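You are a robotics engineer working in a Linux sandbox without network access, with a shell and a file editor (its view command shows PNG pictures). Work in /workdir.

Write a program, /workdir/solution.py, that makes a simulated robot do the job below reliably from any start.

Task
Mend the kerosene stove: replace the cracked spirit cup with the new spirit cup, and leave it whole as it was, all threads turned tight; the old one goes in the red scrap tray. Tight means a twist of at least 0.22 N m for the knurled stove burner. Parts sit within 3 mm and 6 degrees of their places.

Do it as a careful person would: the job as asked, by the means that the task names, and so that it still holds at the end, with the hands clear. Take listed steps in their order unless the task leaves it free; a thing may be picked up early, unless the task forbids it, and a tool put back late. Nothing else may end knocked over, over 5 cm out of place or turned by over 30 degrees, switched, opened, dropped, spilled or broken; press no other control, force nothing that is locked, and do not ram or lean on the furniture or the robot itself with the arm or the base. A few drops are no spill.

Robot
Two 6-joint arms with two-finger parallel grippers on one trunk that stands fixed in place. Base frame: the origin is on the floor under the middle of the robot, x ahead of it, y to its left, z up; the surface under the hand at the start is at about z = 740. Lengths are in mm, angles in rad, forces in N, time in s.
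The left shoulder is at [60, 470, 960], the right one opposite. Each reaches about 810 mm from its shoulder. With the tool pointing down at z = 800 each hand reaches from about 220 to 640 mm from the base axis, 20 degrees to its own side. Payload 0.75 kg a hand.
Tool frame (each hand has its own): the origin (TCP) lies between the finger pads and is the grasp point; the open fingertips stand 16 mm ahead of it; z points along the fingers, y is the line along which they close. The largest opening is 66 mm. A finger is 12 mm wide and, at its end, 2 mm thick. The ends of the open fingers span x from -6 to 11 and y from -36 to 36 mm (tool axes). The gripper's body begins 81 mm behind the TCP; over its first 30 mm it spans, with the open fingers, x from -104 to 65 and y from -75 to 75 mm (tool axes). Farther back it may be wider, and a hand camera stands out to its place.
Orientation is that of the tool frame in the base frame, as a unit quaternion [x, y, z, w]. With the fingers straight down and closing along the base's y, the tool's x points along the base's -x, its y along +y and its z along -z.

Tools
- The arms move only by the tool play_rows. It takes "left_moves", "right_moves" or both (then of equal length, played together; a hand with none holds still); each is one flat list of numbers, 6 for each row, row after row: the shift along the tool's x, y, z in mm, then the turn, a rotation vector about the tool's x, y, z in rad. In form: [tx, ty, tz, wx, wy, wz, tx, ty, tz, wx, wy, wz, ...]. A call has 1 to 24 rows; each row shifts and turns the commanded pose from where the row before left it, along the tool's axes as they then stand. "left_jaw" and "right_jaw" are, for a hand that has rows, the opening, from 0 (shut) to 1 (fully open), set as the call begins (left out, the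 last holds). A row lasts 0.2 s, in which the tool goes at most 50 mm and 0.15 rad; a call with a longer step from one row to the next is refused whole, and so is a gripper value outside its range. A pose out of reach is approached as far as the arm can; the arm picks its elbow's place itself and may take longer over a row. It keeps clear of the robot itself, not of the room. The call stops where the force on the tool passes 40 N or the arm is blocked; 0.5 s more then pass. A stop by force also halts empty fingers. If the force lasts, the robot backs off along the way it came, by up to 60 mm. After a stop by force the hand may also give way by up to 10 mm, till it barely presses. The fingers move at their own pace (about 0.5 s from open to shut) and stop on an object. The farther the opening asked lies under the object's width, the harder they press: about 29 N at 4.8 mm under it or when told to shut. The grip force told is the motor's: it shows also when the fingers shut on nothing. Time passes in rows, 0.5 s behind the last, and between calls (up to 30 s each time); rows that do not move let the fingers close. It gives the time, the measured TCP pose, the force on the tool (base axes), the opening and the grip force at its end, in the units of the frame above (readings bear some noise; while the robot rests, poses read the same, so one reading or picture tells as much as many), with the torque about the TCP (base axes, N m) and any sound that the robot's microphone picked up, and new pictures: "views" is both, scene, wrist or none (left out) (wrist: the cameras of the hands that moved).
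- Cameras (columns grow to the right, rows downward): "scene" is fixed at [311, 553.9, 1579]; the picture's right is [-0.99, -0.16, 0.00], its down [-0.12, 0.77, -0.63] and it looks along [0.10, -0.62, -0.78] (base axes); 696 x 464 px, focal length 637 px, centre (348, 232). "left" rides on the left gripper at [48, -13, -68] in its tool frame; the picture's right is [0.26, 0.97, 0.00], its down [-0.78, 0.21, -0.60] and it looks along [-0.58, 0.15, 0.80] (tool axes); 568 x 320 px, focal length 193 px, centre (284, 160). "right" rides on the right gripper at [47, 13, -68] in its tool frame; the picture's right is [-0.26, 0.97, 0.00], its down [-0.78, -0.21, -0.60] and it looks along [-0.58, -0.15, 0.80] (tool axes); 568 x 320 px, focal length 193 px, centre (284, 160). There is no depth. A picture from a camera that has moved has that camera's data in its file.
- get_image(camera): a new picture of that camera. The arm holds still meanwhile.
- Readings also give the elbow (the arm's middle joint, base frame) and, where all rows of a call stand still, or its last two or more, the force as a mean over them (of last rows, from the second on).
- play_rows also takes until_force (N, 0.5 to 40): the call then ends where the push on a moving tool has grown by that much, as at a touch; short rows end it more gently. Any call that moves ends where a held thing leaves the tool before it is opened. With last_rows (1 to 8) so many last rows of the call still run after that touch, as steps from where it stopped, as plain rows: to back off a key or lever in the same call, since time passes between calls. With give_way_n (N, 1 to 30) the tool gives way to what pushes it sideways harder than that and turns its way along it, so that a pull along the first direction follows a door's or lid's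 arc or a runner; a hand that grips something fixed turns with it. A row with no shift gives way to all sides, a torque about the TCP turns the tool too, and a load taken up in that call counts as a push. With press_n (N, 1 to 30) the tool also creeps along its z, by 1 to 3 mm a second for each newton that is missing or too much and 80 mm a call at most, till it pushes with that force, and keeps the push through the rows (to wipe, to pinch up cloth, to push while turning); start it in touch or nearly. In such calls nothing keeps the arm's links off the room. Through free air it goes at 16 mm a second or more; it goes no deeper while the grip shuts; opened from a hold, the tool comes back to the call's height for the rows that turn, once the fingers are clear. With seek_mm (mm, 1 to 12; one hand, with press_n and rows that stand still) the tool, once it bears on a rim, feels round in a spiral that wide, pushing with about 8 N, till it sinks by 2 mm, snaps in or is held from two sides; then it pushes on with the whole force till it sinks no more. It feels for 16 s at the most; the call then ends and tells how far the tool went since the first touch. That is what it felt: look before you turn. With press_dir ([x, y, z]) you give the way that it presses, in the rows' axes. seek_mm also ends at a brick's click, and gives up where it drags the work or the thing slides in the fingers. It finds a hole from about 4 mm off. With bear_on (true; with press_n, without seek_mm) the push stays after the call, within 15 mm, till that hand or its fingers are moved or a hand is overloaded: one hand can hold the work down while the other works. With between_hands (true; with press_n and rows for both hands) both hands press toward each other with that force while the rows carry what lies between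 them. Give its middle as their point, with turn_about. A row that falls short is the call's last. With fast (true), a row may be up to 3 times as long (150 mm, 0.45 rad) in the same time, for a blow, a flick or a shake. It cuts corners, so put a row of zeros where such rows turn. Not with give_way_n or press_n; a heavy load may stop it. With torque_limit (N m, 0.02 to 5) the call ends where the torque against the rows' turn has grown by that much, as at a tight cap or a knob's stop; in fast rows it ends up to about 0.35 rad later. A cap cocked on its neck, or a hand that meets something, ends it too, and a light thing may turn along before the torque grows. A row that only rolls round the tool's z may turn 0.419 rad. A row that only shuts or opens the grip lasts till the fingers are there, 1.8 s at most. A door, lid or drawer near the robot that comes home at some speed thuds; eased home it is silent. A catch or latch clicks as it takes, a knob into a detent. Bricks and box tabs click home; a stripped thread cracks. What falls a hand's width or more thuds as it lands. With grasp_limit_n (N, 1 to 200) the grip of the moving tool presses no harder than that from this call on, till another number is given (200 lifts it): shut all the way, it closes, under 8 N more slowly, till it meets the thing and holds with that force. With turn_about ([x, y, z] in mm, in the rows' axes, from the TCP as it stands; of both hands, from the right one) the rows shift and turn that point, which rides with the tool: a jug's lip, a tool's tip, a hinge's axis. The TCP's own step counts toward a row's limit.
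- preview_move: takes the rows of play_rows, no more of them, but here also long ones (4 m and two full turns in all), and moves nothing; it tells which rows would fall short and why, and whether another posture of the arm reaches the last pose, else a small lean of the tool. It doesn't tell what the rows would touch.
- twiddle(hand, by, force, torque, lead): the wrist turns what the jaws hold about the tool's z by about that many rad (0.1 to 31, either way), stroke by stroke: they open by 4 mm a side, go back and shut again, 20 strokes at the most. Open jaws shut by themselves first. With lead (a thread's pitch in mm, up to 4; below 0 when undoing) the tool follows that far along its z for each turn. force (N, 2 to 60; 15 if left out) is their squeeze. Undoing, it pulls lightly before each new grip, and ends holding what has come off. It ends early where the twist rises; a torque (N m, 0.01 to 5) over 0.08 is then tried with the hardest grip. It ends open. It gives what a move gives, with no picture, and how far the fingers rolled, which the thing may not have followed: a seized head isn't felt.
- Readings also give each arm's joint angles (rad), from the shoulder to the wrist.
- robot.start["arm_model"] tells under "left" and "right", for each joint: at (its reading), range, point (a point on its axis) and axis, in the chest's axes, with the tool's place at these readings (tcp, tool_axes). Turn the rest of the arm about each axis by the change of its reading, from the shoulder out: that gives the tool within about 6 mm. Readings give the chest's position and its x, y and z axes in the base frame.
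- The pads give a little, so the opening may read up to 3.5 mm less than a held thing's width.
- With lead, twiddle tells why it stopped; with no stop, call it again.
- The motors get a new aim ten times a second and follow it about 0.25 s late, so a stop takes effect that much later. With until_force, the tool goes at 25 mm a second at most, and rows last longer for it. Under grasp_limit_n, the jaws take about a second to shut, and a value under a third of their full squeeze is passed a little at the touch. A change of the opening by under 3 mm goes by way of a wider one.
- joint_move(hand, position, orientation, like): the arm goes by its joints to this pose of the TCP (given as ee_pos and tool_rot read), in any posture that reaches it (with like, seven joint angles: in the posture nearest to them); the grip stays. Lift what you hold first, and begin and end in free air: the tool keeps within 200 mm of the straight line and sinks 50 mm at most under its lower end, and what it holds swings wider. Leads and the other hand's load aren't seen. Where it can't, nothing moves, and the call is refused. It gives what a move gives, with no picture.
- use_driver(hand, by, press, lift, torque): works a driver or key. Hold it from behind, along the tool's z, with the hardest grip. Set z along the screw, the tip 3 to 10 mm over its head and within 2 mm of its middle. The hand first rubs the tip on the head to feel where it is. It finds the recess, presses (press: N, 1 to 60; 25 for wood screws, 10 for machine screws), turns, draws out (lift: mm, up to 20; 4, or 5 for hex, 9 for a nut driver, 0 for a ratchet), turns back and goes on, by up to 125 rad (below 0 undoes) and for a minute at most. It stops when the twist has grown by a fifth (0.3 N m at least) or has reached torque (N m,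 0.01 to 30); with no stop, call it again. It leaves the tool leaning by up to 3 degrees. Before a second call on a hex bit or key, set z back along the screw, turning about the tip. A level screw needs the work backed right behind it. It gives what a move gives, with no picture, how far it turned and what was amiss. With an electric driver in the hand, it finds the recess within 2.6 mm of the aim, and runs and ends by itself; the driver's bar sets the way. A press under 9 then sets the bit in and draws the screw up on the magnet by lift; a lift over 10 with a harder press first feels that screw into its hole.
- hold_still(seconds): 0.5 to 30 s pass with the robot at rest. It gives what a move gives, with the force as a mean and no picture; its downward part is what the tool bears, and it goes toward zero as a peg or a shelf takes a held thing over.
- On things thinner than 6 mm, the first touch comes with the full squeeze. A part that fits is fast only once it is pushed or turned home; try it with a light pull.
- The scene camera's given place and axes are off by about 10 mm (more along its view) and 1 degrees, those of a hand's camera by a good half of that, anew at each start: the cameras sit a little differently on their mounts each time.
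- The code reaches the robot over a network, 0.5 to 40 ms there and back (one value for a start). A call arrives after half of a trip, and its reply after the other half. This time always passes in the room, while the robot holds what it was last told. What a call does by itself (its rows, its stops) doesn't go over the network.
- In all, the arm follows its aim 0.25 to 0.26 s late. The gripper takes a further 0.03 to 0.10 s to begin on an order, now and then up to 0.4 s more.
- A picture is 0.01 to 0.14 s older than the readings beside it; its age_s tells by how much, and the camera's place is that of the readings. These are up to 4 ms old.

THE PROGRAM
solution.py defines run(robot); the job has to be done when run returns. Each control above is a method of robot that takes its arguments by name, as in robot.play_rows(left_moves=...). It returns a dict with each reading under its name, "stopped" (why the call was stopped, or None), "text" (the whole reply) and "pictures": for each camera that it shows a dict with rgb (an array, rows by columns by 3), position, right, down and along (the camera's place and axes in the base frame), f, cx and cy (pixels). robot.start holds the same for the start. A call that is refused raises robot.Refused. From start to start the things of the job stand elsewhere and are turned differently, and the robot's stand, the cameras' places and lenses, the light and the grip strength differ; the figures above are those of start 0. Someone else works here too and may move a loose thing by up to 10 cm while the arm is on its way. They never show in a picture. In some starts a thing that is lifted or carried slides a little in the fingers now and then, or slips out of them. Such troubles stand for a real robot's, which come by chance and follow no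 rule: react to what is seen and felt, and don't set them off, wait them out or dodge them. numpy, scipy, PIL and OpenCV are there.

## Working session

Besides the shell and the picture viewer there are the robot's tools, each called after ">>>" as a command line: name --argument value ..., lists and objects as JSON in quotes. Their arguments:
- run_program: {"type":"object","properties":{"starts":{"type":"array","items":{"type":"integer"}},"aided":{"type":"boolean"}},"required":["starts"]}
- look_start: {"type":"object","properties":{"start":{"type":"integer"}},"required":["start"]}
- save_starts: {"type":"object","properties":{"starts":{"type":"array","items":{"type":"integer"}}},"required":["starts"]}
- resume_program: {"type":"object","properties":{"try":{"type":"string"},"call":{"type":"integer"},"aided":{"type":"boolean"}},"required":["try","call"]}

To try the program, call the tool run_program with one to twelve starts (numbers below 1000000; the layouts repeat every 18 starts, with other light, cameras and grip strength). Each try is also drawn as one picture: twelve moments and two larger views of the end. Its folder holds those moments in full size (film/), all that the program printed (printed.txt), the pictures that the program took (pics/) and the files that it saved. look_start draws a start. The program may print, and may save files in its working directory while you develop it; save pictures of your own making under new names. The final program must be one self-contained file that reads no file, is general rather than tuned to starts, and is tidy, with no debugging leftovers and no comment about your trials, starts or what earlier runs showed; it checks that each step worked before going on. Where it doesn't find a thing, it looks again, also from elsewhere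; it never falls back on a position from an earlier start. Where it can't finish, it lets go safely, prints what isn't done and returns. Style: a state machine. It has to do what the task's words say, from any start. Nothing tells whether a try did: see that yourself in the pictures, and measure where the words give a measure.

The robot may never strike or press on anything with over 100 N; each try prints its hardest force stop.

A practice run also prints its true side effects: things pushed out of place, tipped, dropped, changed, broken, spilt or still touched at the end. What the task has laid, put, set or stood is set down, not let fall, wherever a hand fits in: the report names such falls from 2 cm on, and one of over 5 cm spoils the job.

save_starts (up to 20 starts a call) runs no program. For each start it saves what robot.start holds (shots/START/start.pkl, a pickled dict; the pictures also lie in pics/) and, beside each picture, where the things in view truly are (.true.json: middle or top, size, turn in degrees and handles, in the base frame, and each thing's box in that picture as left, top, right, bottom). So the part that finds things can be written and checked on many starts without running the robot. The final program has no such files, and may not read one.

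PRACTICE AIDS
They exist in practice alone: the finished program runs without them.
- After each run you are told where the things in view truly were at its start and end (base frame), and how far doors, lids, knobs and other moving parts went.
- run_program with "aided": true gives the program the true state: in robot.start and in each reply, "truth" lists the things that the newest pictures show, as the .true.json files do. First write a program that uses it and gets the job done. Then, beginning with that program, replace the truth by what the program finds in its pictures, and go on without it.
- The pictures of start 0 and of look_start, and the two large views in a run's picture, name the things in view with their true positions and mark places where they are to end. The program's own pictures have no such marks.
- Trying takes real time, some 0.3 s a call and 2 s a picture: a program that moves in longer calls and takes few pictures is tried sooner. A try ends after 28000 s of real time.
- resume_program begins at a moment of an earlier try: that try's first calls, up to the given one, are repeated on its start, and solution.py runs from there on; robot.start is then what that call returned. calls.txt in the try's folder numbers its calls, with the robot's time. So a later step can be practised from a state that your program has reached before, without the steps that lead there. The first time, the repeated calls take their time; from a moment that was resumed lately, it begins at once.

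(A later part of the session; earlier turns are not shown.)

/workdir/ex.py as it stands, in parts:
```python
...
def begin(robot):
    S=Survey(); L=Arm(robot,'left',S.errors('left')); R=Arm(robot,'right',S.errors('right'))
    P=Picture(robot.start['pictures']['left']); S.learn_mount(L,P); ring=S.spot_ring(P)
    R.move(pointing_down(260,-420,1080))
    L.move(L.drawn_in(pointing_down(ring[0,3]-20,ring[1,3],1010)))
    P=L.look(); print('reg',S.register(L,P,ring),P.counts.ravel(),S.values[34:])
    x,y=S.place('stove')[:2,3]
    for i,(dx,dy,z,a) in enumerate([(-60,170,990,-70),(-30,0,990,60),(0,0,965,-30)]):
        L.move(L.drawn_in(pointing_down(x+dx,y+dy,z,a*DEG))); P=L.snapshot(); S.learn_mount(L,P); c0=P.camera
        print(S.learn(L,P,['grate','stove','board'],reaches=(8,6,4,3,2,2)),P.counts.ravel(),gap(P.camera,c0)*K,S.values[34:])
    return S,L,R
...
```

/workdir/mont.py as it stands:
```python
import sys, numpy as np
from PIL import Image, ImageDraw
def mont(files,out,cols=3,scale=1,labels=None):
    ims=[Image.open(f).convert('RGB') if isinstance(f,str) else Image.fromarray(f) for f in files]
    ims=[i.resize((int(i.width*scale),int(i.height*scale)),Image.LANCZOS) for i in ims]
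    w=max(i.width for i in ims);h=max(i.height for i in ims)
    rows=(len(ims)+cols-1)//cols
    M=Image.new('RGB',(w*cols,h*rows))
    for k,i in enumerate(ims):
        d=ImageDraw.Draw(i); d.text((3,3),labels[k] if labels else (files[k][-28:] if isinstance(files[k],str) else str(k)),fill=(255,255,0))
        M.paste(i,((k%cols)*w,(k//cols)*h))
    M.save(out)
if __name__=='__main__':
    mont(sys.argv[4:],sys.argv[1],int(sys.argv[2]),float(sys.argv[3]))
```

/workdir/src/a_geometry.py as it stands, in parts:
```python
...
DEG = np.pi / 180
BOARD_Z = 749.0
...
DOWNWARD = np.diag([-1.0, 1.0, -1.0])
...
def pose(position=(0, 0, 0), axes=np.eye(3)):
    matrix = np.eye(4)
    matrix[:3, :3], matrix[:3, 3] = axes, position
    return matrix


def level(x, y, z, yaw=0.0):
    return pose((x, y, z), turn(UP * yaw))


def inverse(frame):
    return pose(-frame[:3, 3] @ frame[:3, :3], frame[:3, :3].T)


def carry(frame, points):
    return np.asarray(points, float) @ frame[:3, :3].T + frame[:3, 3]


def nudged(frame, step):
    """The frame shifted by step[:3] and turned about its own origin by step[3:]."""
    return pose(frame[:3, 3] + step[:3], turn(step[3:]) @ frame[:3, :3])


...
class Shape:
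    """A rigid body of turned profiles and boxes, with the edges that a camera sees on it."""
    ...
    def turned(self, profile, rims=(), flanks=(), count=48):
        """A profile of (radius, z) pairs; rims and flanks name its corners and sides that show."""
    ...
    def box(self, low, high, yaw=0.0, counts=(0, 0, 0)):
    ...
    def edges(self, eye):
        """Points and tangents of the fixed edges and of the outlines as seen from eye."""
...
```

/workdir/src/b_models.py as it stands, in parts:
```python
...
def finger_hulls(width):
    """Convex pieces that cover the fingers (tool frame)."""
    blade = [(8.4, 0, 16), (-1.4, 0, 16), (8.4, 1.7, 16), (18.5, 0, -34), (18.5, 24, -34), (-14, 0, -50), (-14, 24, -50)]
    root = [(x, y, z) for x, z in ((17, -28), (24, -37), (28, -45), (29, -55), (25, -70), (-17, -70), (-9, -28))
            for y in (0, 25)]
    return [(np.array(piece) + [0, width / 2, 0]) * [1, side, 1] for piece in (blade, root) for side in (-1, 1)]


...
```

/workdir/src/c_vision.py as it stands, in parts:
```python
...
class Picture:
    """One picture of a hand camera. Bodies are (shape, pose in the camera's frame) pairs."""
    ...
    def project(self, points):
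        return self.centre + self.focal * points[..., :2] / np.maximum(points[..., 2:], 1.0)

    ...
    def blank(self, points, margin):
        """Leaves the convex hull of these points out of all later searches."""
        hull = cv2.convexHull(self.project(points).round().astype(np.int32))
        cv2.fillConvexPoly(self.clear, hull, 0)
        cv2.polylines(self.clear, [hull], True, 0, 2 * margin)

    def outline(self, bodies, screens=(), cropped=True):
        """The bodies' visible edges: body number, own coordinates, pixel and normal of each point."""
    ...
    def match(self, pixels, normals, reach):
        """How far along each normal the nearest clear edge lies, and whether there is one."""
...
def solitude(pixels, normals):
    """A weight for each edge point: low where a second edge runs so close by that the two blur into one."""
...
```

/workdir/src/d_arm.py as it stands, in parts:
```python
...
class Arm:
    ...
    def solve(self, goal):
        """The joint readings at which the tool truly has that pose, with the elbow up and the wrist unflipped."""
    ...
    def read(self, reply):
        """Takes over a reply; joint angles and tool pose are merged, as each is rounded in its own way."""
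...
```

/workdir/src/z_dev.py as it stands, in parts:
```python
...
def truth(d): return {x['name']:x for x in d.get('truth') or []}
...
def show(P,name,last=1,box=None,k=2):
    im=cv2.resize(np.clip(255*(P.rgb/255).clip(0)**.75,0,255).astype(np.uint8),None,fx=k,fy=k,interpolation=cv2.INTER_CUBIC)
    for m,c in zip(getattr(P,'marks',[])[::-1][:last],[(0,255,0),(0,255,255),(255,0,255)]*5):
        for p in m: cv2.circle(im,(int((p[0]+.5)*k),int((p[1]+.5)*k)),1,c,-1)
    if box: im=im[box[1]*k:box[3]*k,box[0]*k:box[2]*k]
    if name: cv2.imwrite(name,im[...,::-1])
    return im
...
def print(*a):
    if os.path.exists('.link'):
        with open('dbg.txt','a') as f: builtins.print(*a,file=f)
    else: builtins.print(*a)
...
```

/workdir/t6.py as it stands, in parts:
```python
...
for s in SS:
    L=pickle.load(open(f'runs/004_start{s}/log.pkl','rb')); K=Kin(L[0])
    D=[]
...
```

View /workdir/v/a.png

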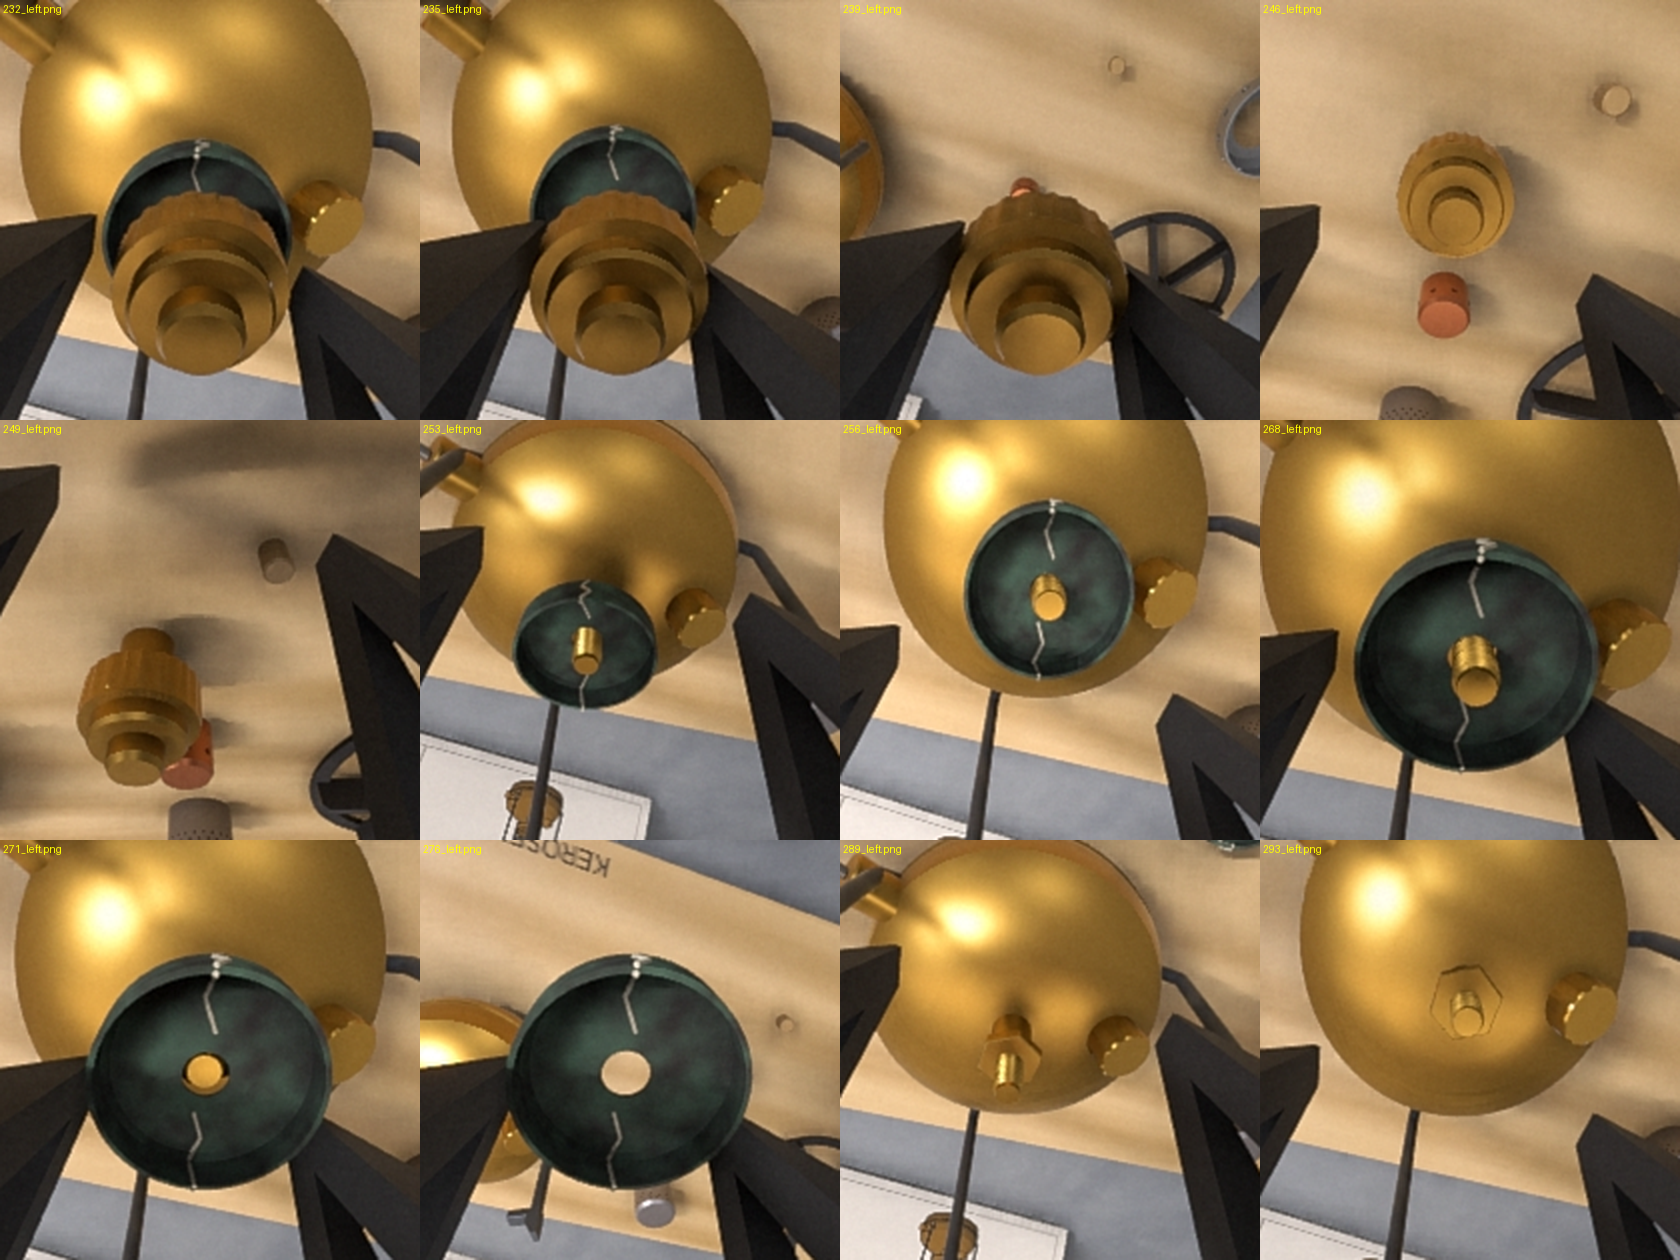

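```bash
cd /workdir && cat > lib.py <<'E'
import glob,pickle
exec(''.join(open(f).read() for f in sorted(glob.glob('/workdir/src/*.py'))))
from mont import mont
_L={}
def load(run):
    if run not in _L:
        d=glob.glob(f'/workdir/runs/{run:03d}*')[0] if isinstance(run,int) else '/workdir/runs/'+run
        _L[run]=pickle.load(open(d+'/log.pkl','rb')),pickle.load(open(d+'/cams.pkl','rb'))
    return _L[run]
def getpic(run,n):
    log,cams=load(run); c=cams[n]; P=Picture(list(log[n]['pictures'].values())[0]); P.camera=c['cam']; P.c=c; P.truth=truth(log[n]); P.name=f'{run}/{n}'
    for h in finger_hulls(c['w']): P.blank(carry(inverse(c['cam'])@c['tool'],h),3)
    return P
def draw(P,bodies,k=3,half=None,screens=()):
    px=P.outline(bodies,screens)[2]; P.marks=[px]
    if half is None: return show(P,None,k=k)
    c=(px.min(0)+px.max(0))/2 if len(px) else np.array([284,160]); x=int(np.clip(c[0]-half,0,568-2*half)); y=int(np.clip(c[1]-half,0,320-2*half))
    return show(P,None,box=(x,y,x+2*half,y+2*half),k=k)
def bundle(views,x0,sig,reaches=(6,5,4,3,3,2,2,1.5,1.5)):
    """views: list of (P, fn(x)->bodies in camera frame, indices of x that matter)"""
    x=x0.copy()
    for reach in reaches:
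        H=np.diag(sig**-2.); b=H@(x0-x); stats=[]
        for P,fn,idx in views:
            B=fn(x); owner,own,px,nr=P.outline(B); eyes=[inverse(f)[:3,3] for s,f in B]
            al=lambda B:np.vstack([P.project(carry(f,s.edges(e)[0])) for (s,f),e in zip(B,eyes)])
            A=al(B); sel=np.linalg.norm(A[None]-px[:,None],axis=2).argmin(1)
            o,fd=P.match(px,nr,reach); J=np.zeros((len(px),len(x)))
            for i in idx:
                y=x.copy(); y[i]+=1e-5; A2=al(fn(y))
                if len(A2)==len(A): J[:,i]=((A2-A)[sel]*nr).sum(1)/1e-5
            w=fd*solitude(px,nr)/(1+(3*o/reach)**2)/.49
            H+=J.T@(J*w[:,None]); b+=J.T@(w*o); m=fd&(abs(o)<1); stats.append(f'{P.name}:{m.sum()}/{len(m)}:{o[m].std():.2f}')
        x+=np.linalg.solve(H,b)
    print(*stats); return x,np.sqrt(np.diag(np.linalg.inv(H)))
E
cat > s1.py <<'E'
from lib import *
import sys
M={
'inner':(lambda p:Shape().turned([(0,0),(p[0],0),(p[0],p[1]),(p[2],p[3]),(0,p[3])],[1,2,3],[1],40),[11.5,20.5,10,22],126,[(8,3),(7,51),(7,49)],[(8,6),(8,8)],138),
'outer':(lambda p:Shape().turned([(0,0),(p[0],0),(p[0],p[1]),(p[2],p[3]),(0,p[3])],[1,2,3],[1],48),[18,29,15,32],121,[],[(7,38)],143),
'collar':(lambda p:Shape().turned([(p[0],0),(p[1],0),(p[2],p[3]),(p[2],p[4]),(p[5],p[4]),(p[5],p[6]),(p[7],p[8]),(p[0],p[8]),(p[0],0)],[0,2,3,4,6,7],[2],60),[15.7,23,29,6,23,27.6,7,22,2],119,[(8,23),(8,31),(8,6)],[(8,34),(8,36)],129),
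'burner':(lambda p:Shape().turned([(0,0),(p[0],0),(p[0],p[1]),(p[2],p[1]),(p[2],p[3]),(p[4],p[3]),(p[4],p[5]),(p[6],p[7]),(p[8],p[7]),(p[8],p[9]),(p[10],p[11]),(0,p[11])],[1,3,4,5,6,7,8,9,10],[1,3],48),[9,17,18.6,33,15,38.5,13.5,40,8.5,45.5,7.2,47],86,[(8,51),(9,11),(8,48)],[(12,16),(12,20)],106),
'cup':(lambda p:Shape().turned([(p[0],0),(p[1],0),(p[2],p[3]),(p[4],p[3]),(p[5],p[6]),(p[0],p[6]),(p[0],0)],[0,1,2,3,5],[1],60),[5.5,24,25,14,23.5,23,2],84,[(12,47)],[(12,52),(12,54)],88),
}
ims=[]
for name in sys.argv[1:]:
    mk,p0,seat,on,held,tip=M[name]; n=len(p0); views=[]; x0=list(p0); sig=[.5]*n
    for r,c in on+held:
        P=getpic(r,c); k=len(x0); x0+=[0]*6
        if (r,c) in on:
            t=[v for q,v in P.truth.items() if 'burner' in q or 'cracked' in q or 'collar' in q][0]['centre']
            F=level(t[0]+.64,t[1]-11.2,BOARD_Z+seat); sig+=[1,1,.3,.003,.003,1e-5]
        else: F=P.c['tool']@pose((0 if name=='burner' else 3,0,16+tip-seat),DOWNWARD); sig+=[1,.3,1.5,.01,.01,1e-5]
        views.append((P,lambda x,P=P,F=F,k=k:[(mk(x[:n]),inverse(P.camera)@nudged(F,x[k:k+6]))],list(range(n))+list(range(k,k+5))))
    x,s=bundle(views,np.array(x0,float),np.array(sig)); print(name,x[:n],s[:n]); print(x[n:].reshape(-1,6)[:,:5]*[1,1,1,57,57])
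    ims+=[draw(P,fn(x),3,75) for P,fn,_ in (views[0],views[-1])]
mont(ims,'v/a.png',4)
E
python3 s1.py inner outer collar burner cup
```

```text
8/3:91/101:0.18 7/51:101/113:0.27 7/49:83/101:0.26 8/6:48/57:0.20 8/8:49/56:0.24
inner [11.34 20.08 10.09 22.64] [0.06 0.21 0.05 0.2 ]
[[ 0.32  0.93  0.32  0.01 -0.01]
 [ 0.08  0.43 -0.08 -0.01  0.01]
 [ 0.26  0.41 -0.05 -0.02 -0.  ]
 [ 0.65  0.11 -0.27 -0.02  0.17]
 [ 0.61  0.08 -0.05  0.11  0.08]]
7/38:86/106:0.35
outer [17.87 29.01 15.46 31.86] [0.21 0.34 0.18 0.35]
[[-0.28  0.05 -0.    0.21  0.05]]
8/23:281/328:0.27 8/31:253/311:0.30 8/6:241/315:0.29 8/34:252/292:0.23 8/36:255/292:0.30
collar [15.8  23.   29.65  6.01 22.21 28.27  7.   23.    0.31] [0.04 0.5  0.06 0.29 0.13 0.06 0.5  0.05 0.12]
[[ 1.37  0.6   0.17  0.03 -0.04]
 [ 1.68  0.9   0.41  0.03 -0.04]
 [ 1.3   0.26 -0.08  0.02  0.01]
 [ 0.86  0.46  1.47  0.42 -0.03]
 [ 0.72  0.49  1.51  0.49  0.17]]Traceback (most recent call last):
  File "/workdir/s1.py", line 20, in <module>
    x,s=bundle(views,np.array(x0,float),np.array(sig)); print(name,x[:n],s[:n]); print(x[n:].reshape(-1,6)[:,:5]*[1,1,1,57,57])
        ~~~~~~^^^^^^^^^^^^^^^^^^^^^^^^^^^^^^^^^^^^^^^^
  File "/workdir/lib.py", line 28, in bundle
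    o,fd=P.match(px,nr,reach); J=np.zeros((len(px),len(x)))
         ~~~~~~~^^^^^^^^^^^^^
  File "<string>", line 302, in match
  File "<string>", line 302, in <genexpr>
cv2.error: OpenCV(4.12.0) /io/opencv/modules/imgproc/src/imgwarp.cpp:1703: error: (-215:Assertion failed) !_map1.empty() in function 'remap'
```

View /workdir/v/a.png

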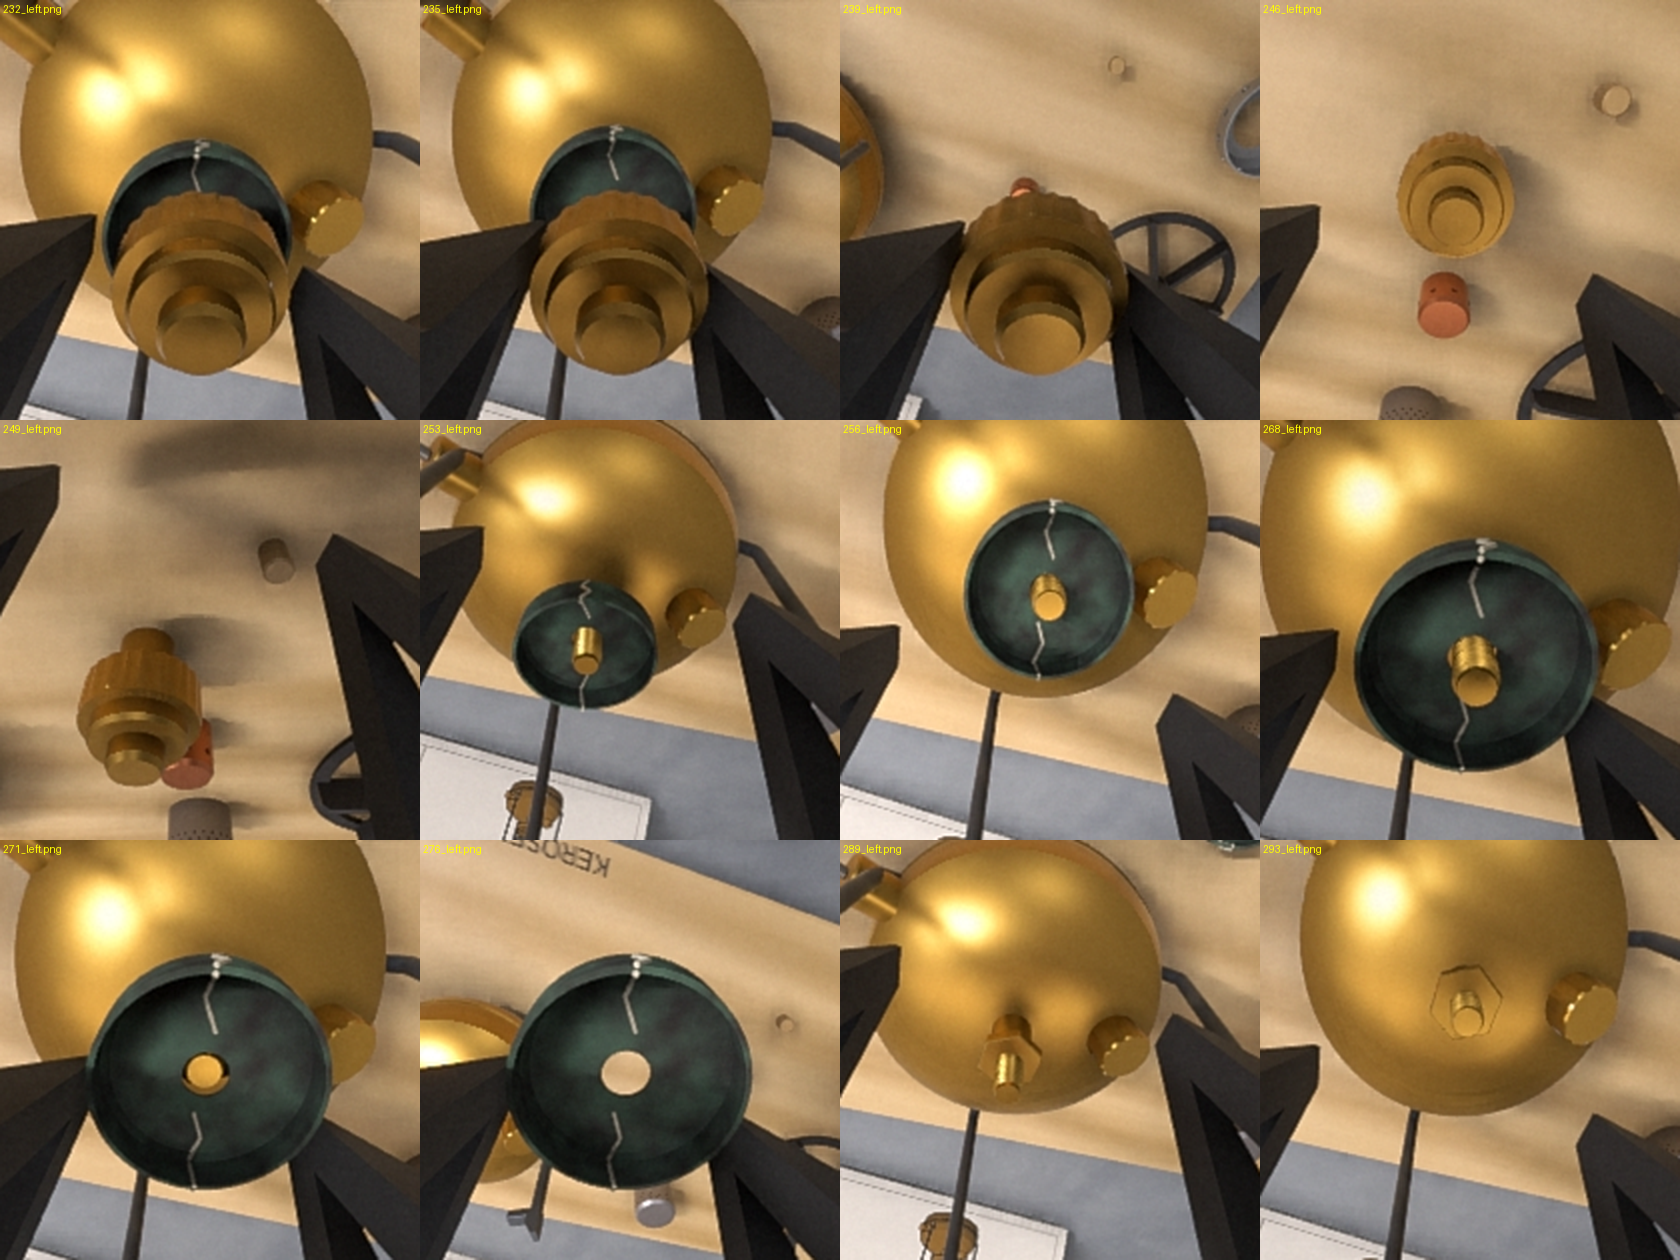

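```bash
cd /workdir && python3 - <<'E'
s=open('s1.py').read()
s=s.replace("if 'burner' in q or 'cracked' in q or 'collar' in q]","if ('burner' in q or 'cracked' in q or 'collar' in q) and v['centre'][2]>800]")
s=s.replace("[18,29,15,32],121,[],","[18,29,15,32],121,[(7,34),(7,30),(7,28)],")
s=s.replace("sig=[.5]*n\n","sig=[.5]*n\n    if name=='collar': sig[2]=.02\n    if name=='cup': sig[2]=.05\n")
open('s1.py','w').write(s)
E
python3 s1.py inner outer collar burner cup
```

```text
8/3:91/101:0.18 7/51:101/113:0.27 7/49:83/101:0.26 8/6:48/57:0.20 8/8:49/56:0.24
inner [11.34 20.08 10.09 22.64] [0.06 0.21 0.05 0.2 ]
[[ 0.32  0.93  0.32  0.01 -0.01]
 [ 0.08  0.43 -0.08 -0.01  0.01]
 [ 0.26  0.41 -0.05 -0.02 -0.  ]
 [ 0.65  0.11 -0.27 -0.02  0.17]
 [ 0.61  0.08 -0.05  0.11  0.08]]
7/34:110/131:0.29 7/30:107/135:0.19 7/28:94/127:0.30 7/38:87/106:0.36
outer [18.12 29.23 15.64 32.04] [0.07 0.25 0.06 0.24]
[[ 0.63  1.05  0.22  0.06 -0.1 ]
 [ 0.4   0.54  0.03 -0.01 -0.04]
 [ 0.34  0.   -0.03  0.    0.02]
 [ 0.23  0.19 -1.12  0.16  0.08]]
8/23:254/304:0.28 8/31:226/287:0.29 8/6:226/292:0.29 8/34:209/268:0.24 8/36:223/269:0.31
collar [15.5  23.   29.01  7.03 23.7  27.7   7.   22.57  2.1 ] [0.03 0.5  0.02 0.32 0.17 0.04 0.5  0.04 0.19]
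[[ 0.55  0.34  0.38  0.04 -0.05]
 [ 0.81  0.59  0.36  0.03 -0.08]
 [ 0.55  0.01  0.19  0.01 -0.03]
 [ 0.03  0.21  1.38  0.44 -0.16]
 [-0.06  0.23  1.34  0.4  -0.05]]
8/51:276/306:0.38 9/11:200/257:0.33 8/48:212/279:0.31 12/16:184/216:0.27 12/20:173/217:0.30
burner [ 9.52 18.26 18.69 33.24 15.08 38.13 14.07 39.77  8.42 45.2   7.23 47.28] [0.22 0.26 0.06 0.2  0.06 0.2  0.06 0.18 0.04 0.18 0.04 0.17]
[[ 0.5   0.18  0.08 -0.02  0.07]
 [ 0.94  1.16  0.57 -0.04  0.11]
 [ 0.02  1.19 -0.66  0.06  0.1 ]
 [-1.43  0.1   2.22 -0.07 -0.15]
 [-1.35  0.2   2.21  0.03 -0.34]]
12/47:144/224:0.41 12/52:32/208:0.52 12/54:36/204:0.43
cup [ 5.4  24.54 25.01 14.3  23.68 23.    2.5 ] [0.09 0.1  0.05 0.23 0.07 0.5  0.33]
[[ 0.93  1.15  0.38 -0.06 -0.01]
 [ 0.59  0.37 -2.59 -0.42  0.29]
 [ 0.08 -0.26 -0.2  -0.05  0.23]]
```

View /workdir/v/a.png

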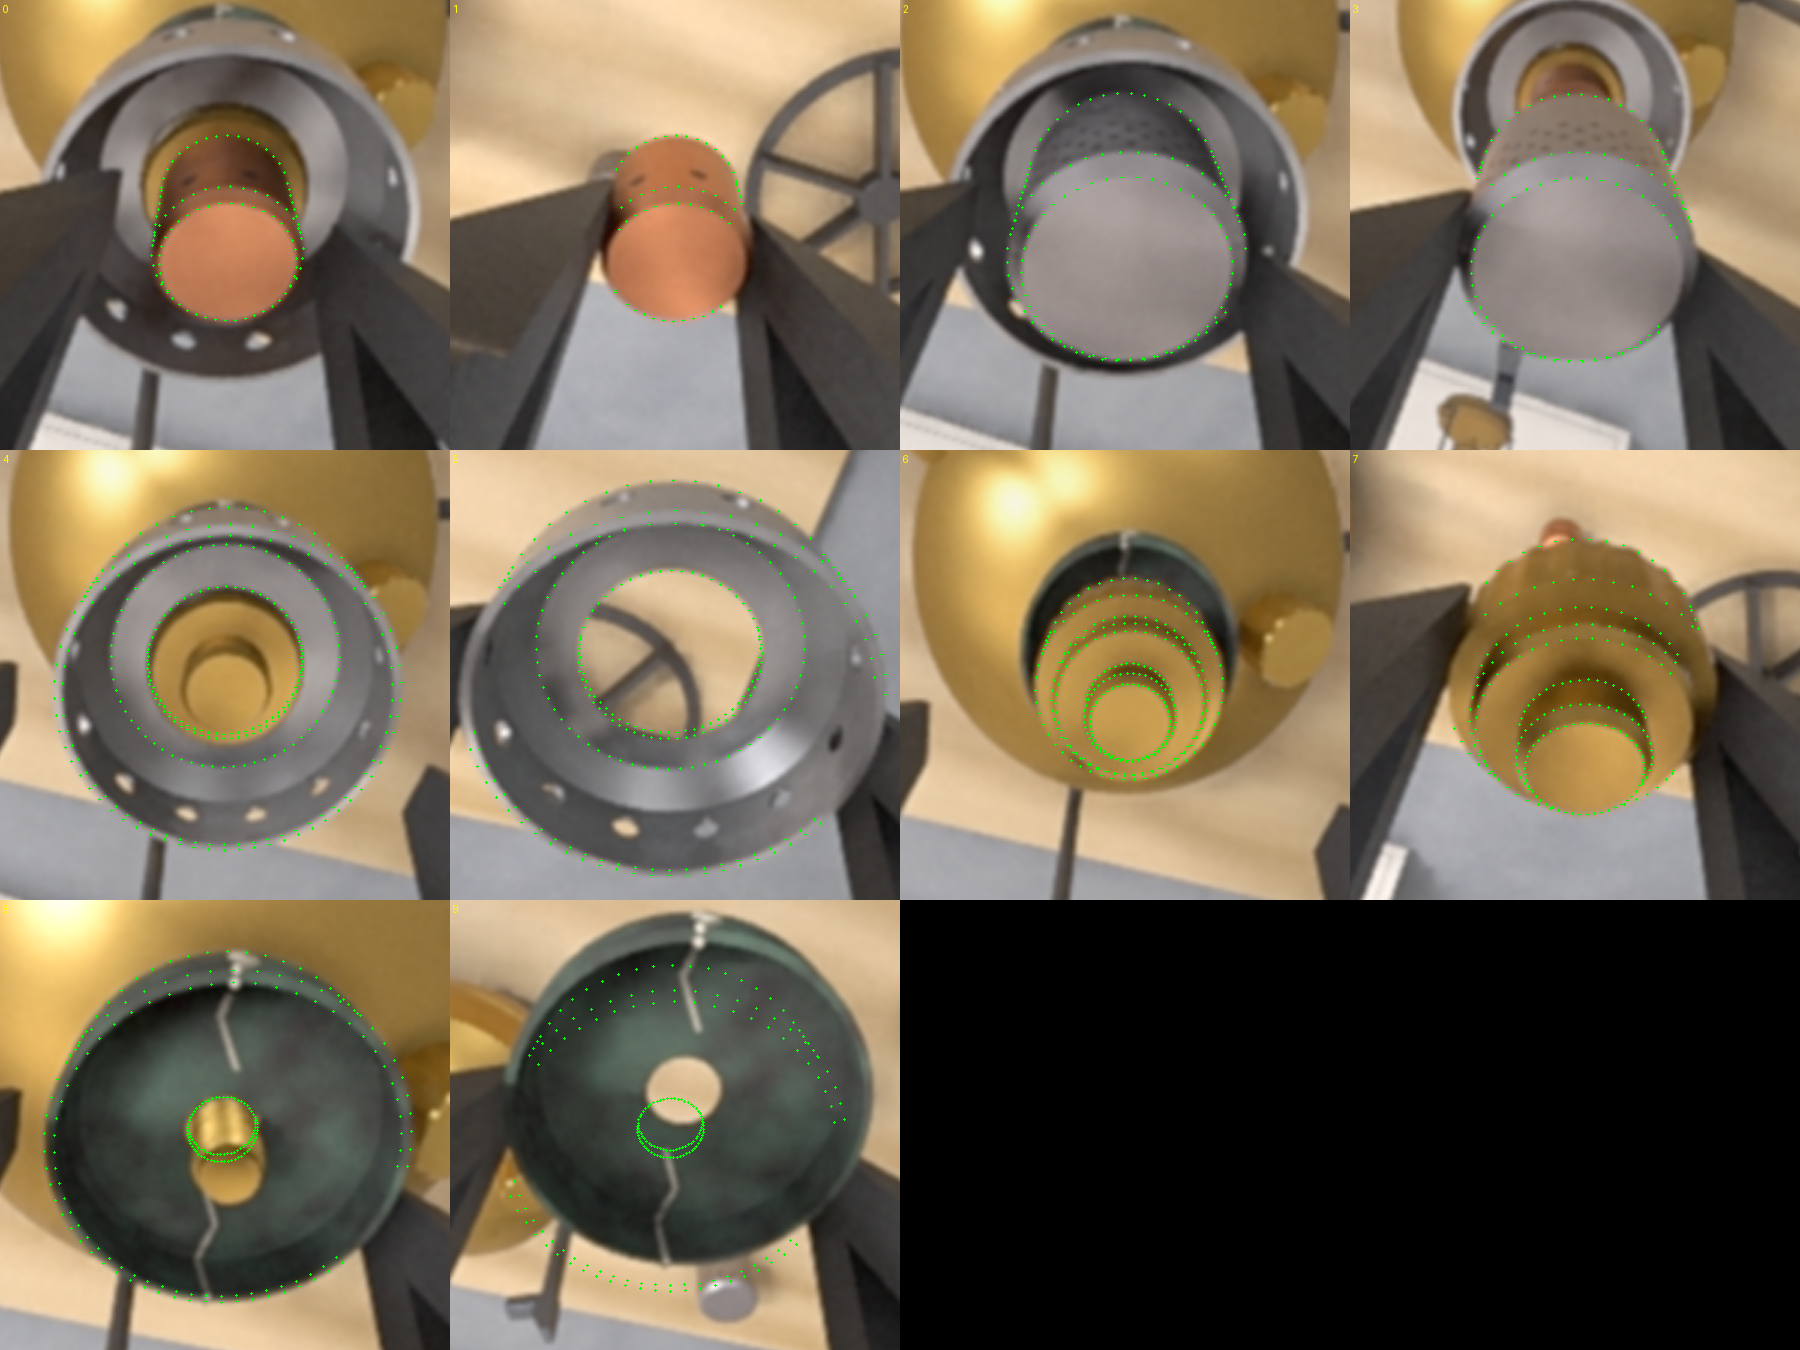

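```bash
cd /workdir && sed -i "s/pose((0 if name=='burner' else 3,0/pose(({'burner':0,'cup':11}.get(name,3),0/; s/84,\[(12,47)\]/84,[(12,47),(12,38)]/" s1.py && python3 s1.py cup && cp v/a.png v/b.png && cat > s2.py <<'E'
from lib import *
def mk(p):
    s=Shape().turned([(p[0], 5), (p[0], p[1]), (50, 56), (30, 63), (8, 66), (8, 84), (0, 84)], rims=[1], count=60)
    for leg in range(3):
        s.box((p[2], -p[3], p[4]), (p[5], p[3], p[6]), leg * 120 * DEG, (3, 3, 4))
        s.box((p[7], -p[3], p[4]), (p[2], p[3], p[8]), leg * 120 * DEG, (4, 3, 2))
        s.box((p[9], -p[10], 45), (p[11], p[10], p[4]), leg * 120 * DEG, (0, 0, 12))
    return s
p0=[63.2,47.3,69.4,2.9,153,75,168.5,60,158.7,70,2.1,74.2, 5,98,4,99.5, 11,38,10.5,72]
n=len(p0); views=[]; x0=list(p0); sig=[.7]*n; sig[4]=sig[7]=sig[13]=sig[15]=2; sig[16:20]=[3,3,1,3]
for r,c in [(12,72),(12,70),(12,67),(12,38),(12,33),(8,51),(8,23),(8,31),(7,51),(7,49),(7,34),(12,3),(10,3)]:
    P=getpic(r,c); k=len(x0); x0+=[0]*6
    t=P.truth['brass stove tank']; a=(t['yaw']+90)*DEG
    F=level(t['centre'][0]+1.2,t['centre'][1]-10.7,BOARD_Z,a-.02)@pose((-4.5,12,0)); sig+=[1,1,.3,.002,.002,.01]
    def fn(x,P=P,F=F,k=k,stud=r==12 and c>30):
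        T=inverse(P.camera)@nudged(F,x[k:k+6]); B=[(mk(x[:n]),T),(Shape().turned([(x[18],60),(x[18],x[19]),(0,x[19])],[1],[],24),T@pose((x[16],x[17],0)))]
        return B+[(Shape().turned([(x[12],87),(x[12],x[13]),(x[14],x[15]),(0,x[15])],[2],[0],16),T)] if stud else B+[(Shape().turned([(0,84),(25,84),(30,142),(0,155)]),T)]
    views.append((P,fn,list(range(n))+list(range(k,k+6))))
x,s=bundle(views,np.array(x0,float),np.array(sig)); print(x[:n],s[:n],sep='\n') if 0 else (print(x[:n]),print(s[:n])); print(x[n:].reshape(-1,6)*[1,1,1,57,57,57])
mont([draw(P,fn(x),3)[:660,400:1500] for P,fn,_ in (views[0],views[2],views[7],views[11])],'v/a.png',2,.85)
E
python3 s2.py
```

```text
12/47:144/225:0.38 12/38:122/226:0.44 12/52:172/210:0.46 12/54:171/210:0.43
cup [ 5.61 24.71 25.05 13.87 23.77 23.    2.13] [0.04 0.08 0.04 0.22 0.05 0.5  0.27]
[[ 1.05  1.21  0.58 -0.03 -0.03]
 [ 0.78  0.62  0.03  0.   -0.02]
 [ 0.96 -0.11  1.54 -0.23 -0.04]
 [ 0.89 -0.12  1.51 -0.29  0.08]]
12/72:188/267:0.30 12/70:185/250:0.30 12/67:124/193:0.37 12/38:193/269:0.30 12/33:130/210:0.40 8/51:135/195:0.33 8/23:147/201:0.36 8/31:138/195:0.34 7/51:169/232:0.30 7/49:150/228:0.36 7/34:144/209:0.30 12/3:137/203:0.30 10/3:96/130:0.35
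[ 63.17  47.08  69.52   2.9  153.74  75.25 168.55  60.32 158.31  70.66   2.43  73.76   5.03  98.     3.85 101.9   11.15  37.3   10.84  72.69]
[0.13 0.38 0.15 0.02 0.18 0.17 0.16 0.13 0.17 0.16 0.03 0.16 0.11 2.   0.07 0.31 0.45 0.35 0.19 0.88]
[[-0.77  0.19 -0.09  0.05  0.04 -0.38]
 [-0.43  0.46  0.21  0.02  0.04 -0.28]
 [-0.2   0.8  -0.11  0.09 -0.03  0.16]
 [-0.78  0.01  0.04  0.05  0.03 -0.43]
 [-0.47  1.83 -0.14  0.11 -0.05 -0.18]
 [-0.91 -0.23 -0.32  0.05  0.04  0.18]
 [-0.96 -0.01  0.13  0.06  0.02  0.14]
 [-0.67  0.27  0.15  0.1   0.04  0.21]
 [-0.38 -0.08 -0.01  0.04  0.07  0.07]
 [-0.14  0.07 -0.05  0.06  0.05  0.23]
 [-0.99  0.6   0.06  0.08  0.   -0.01]
 [-0.63 -0.06 -0.05  0.05  0.03 -0.13]
 [-0.62  0.36  0.18 -0.05 -0.04  0.28]]
```

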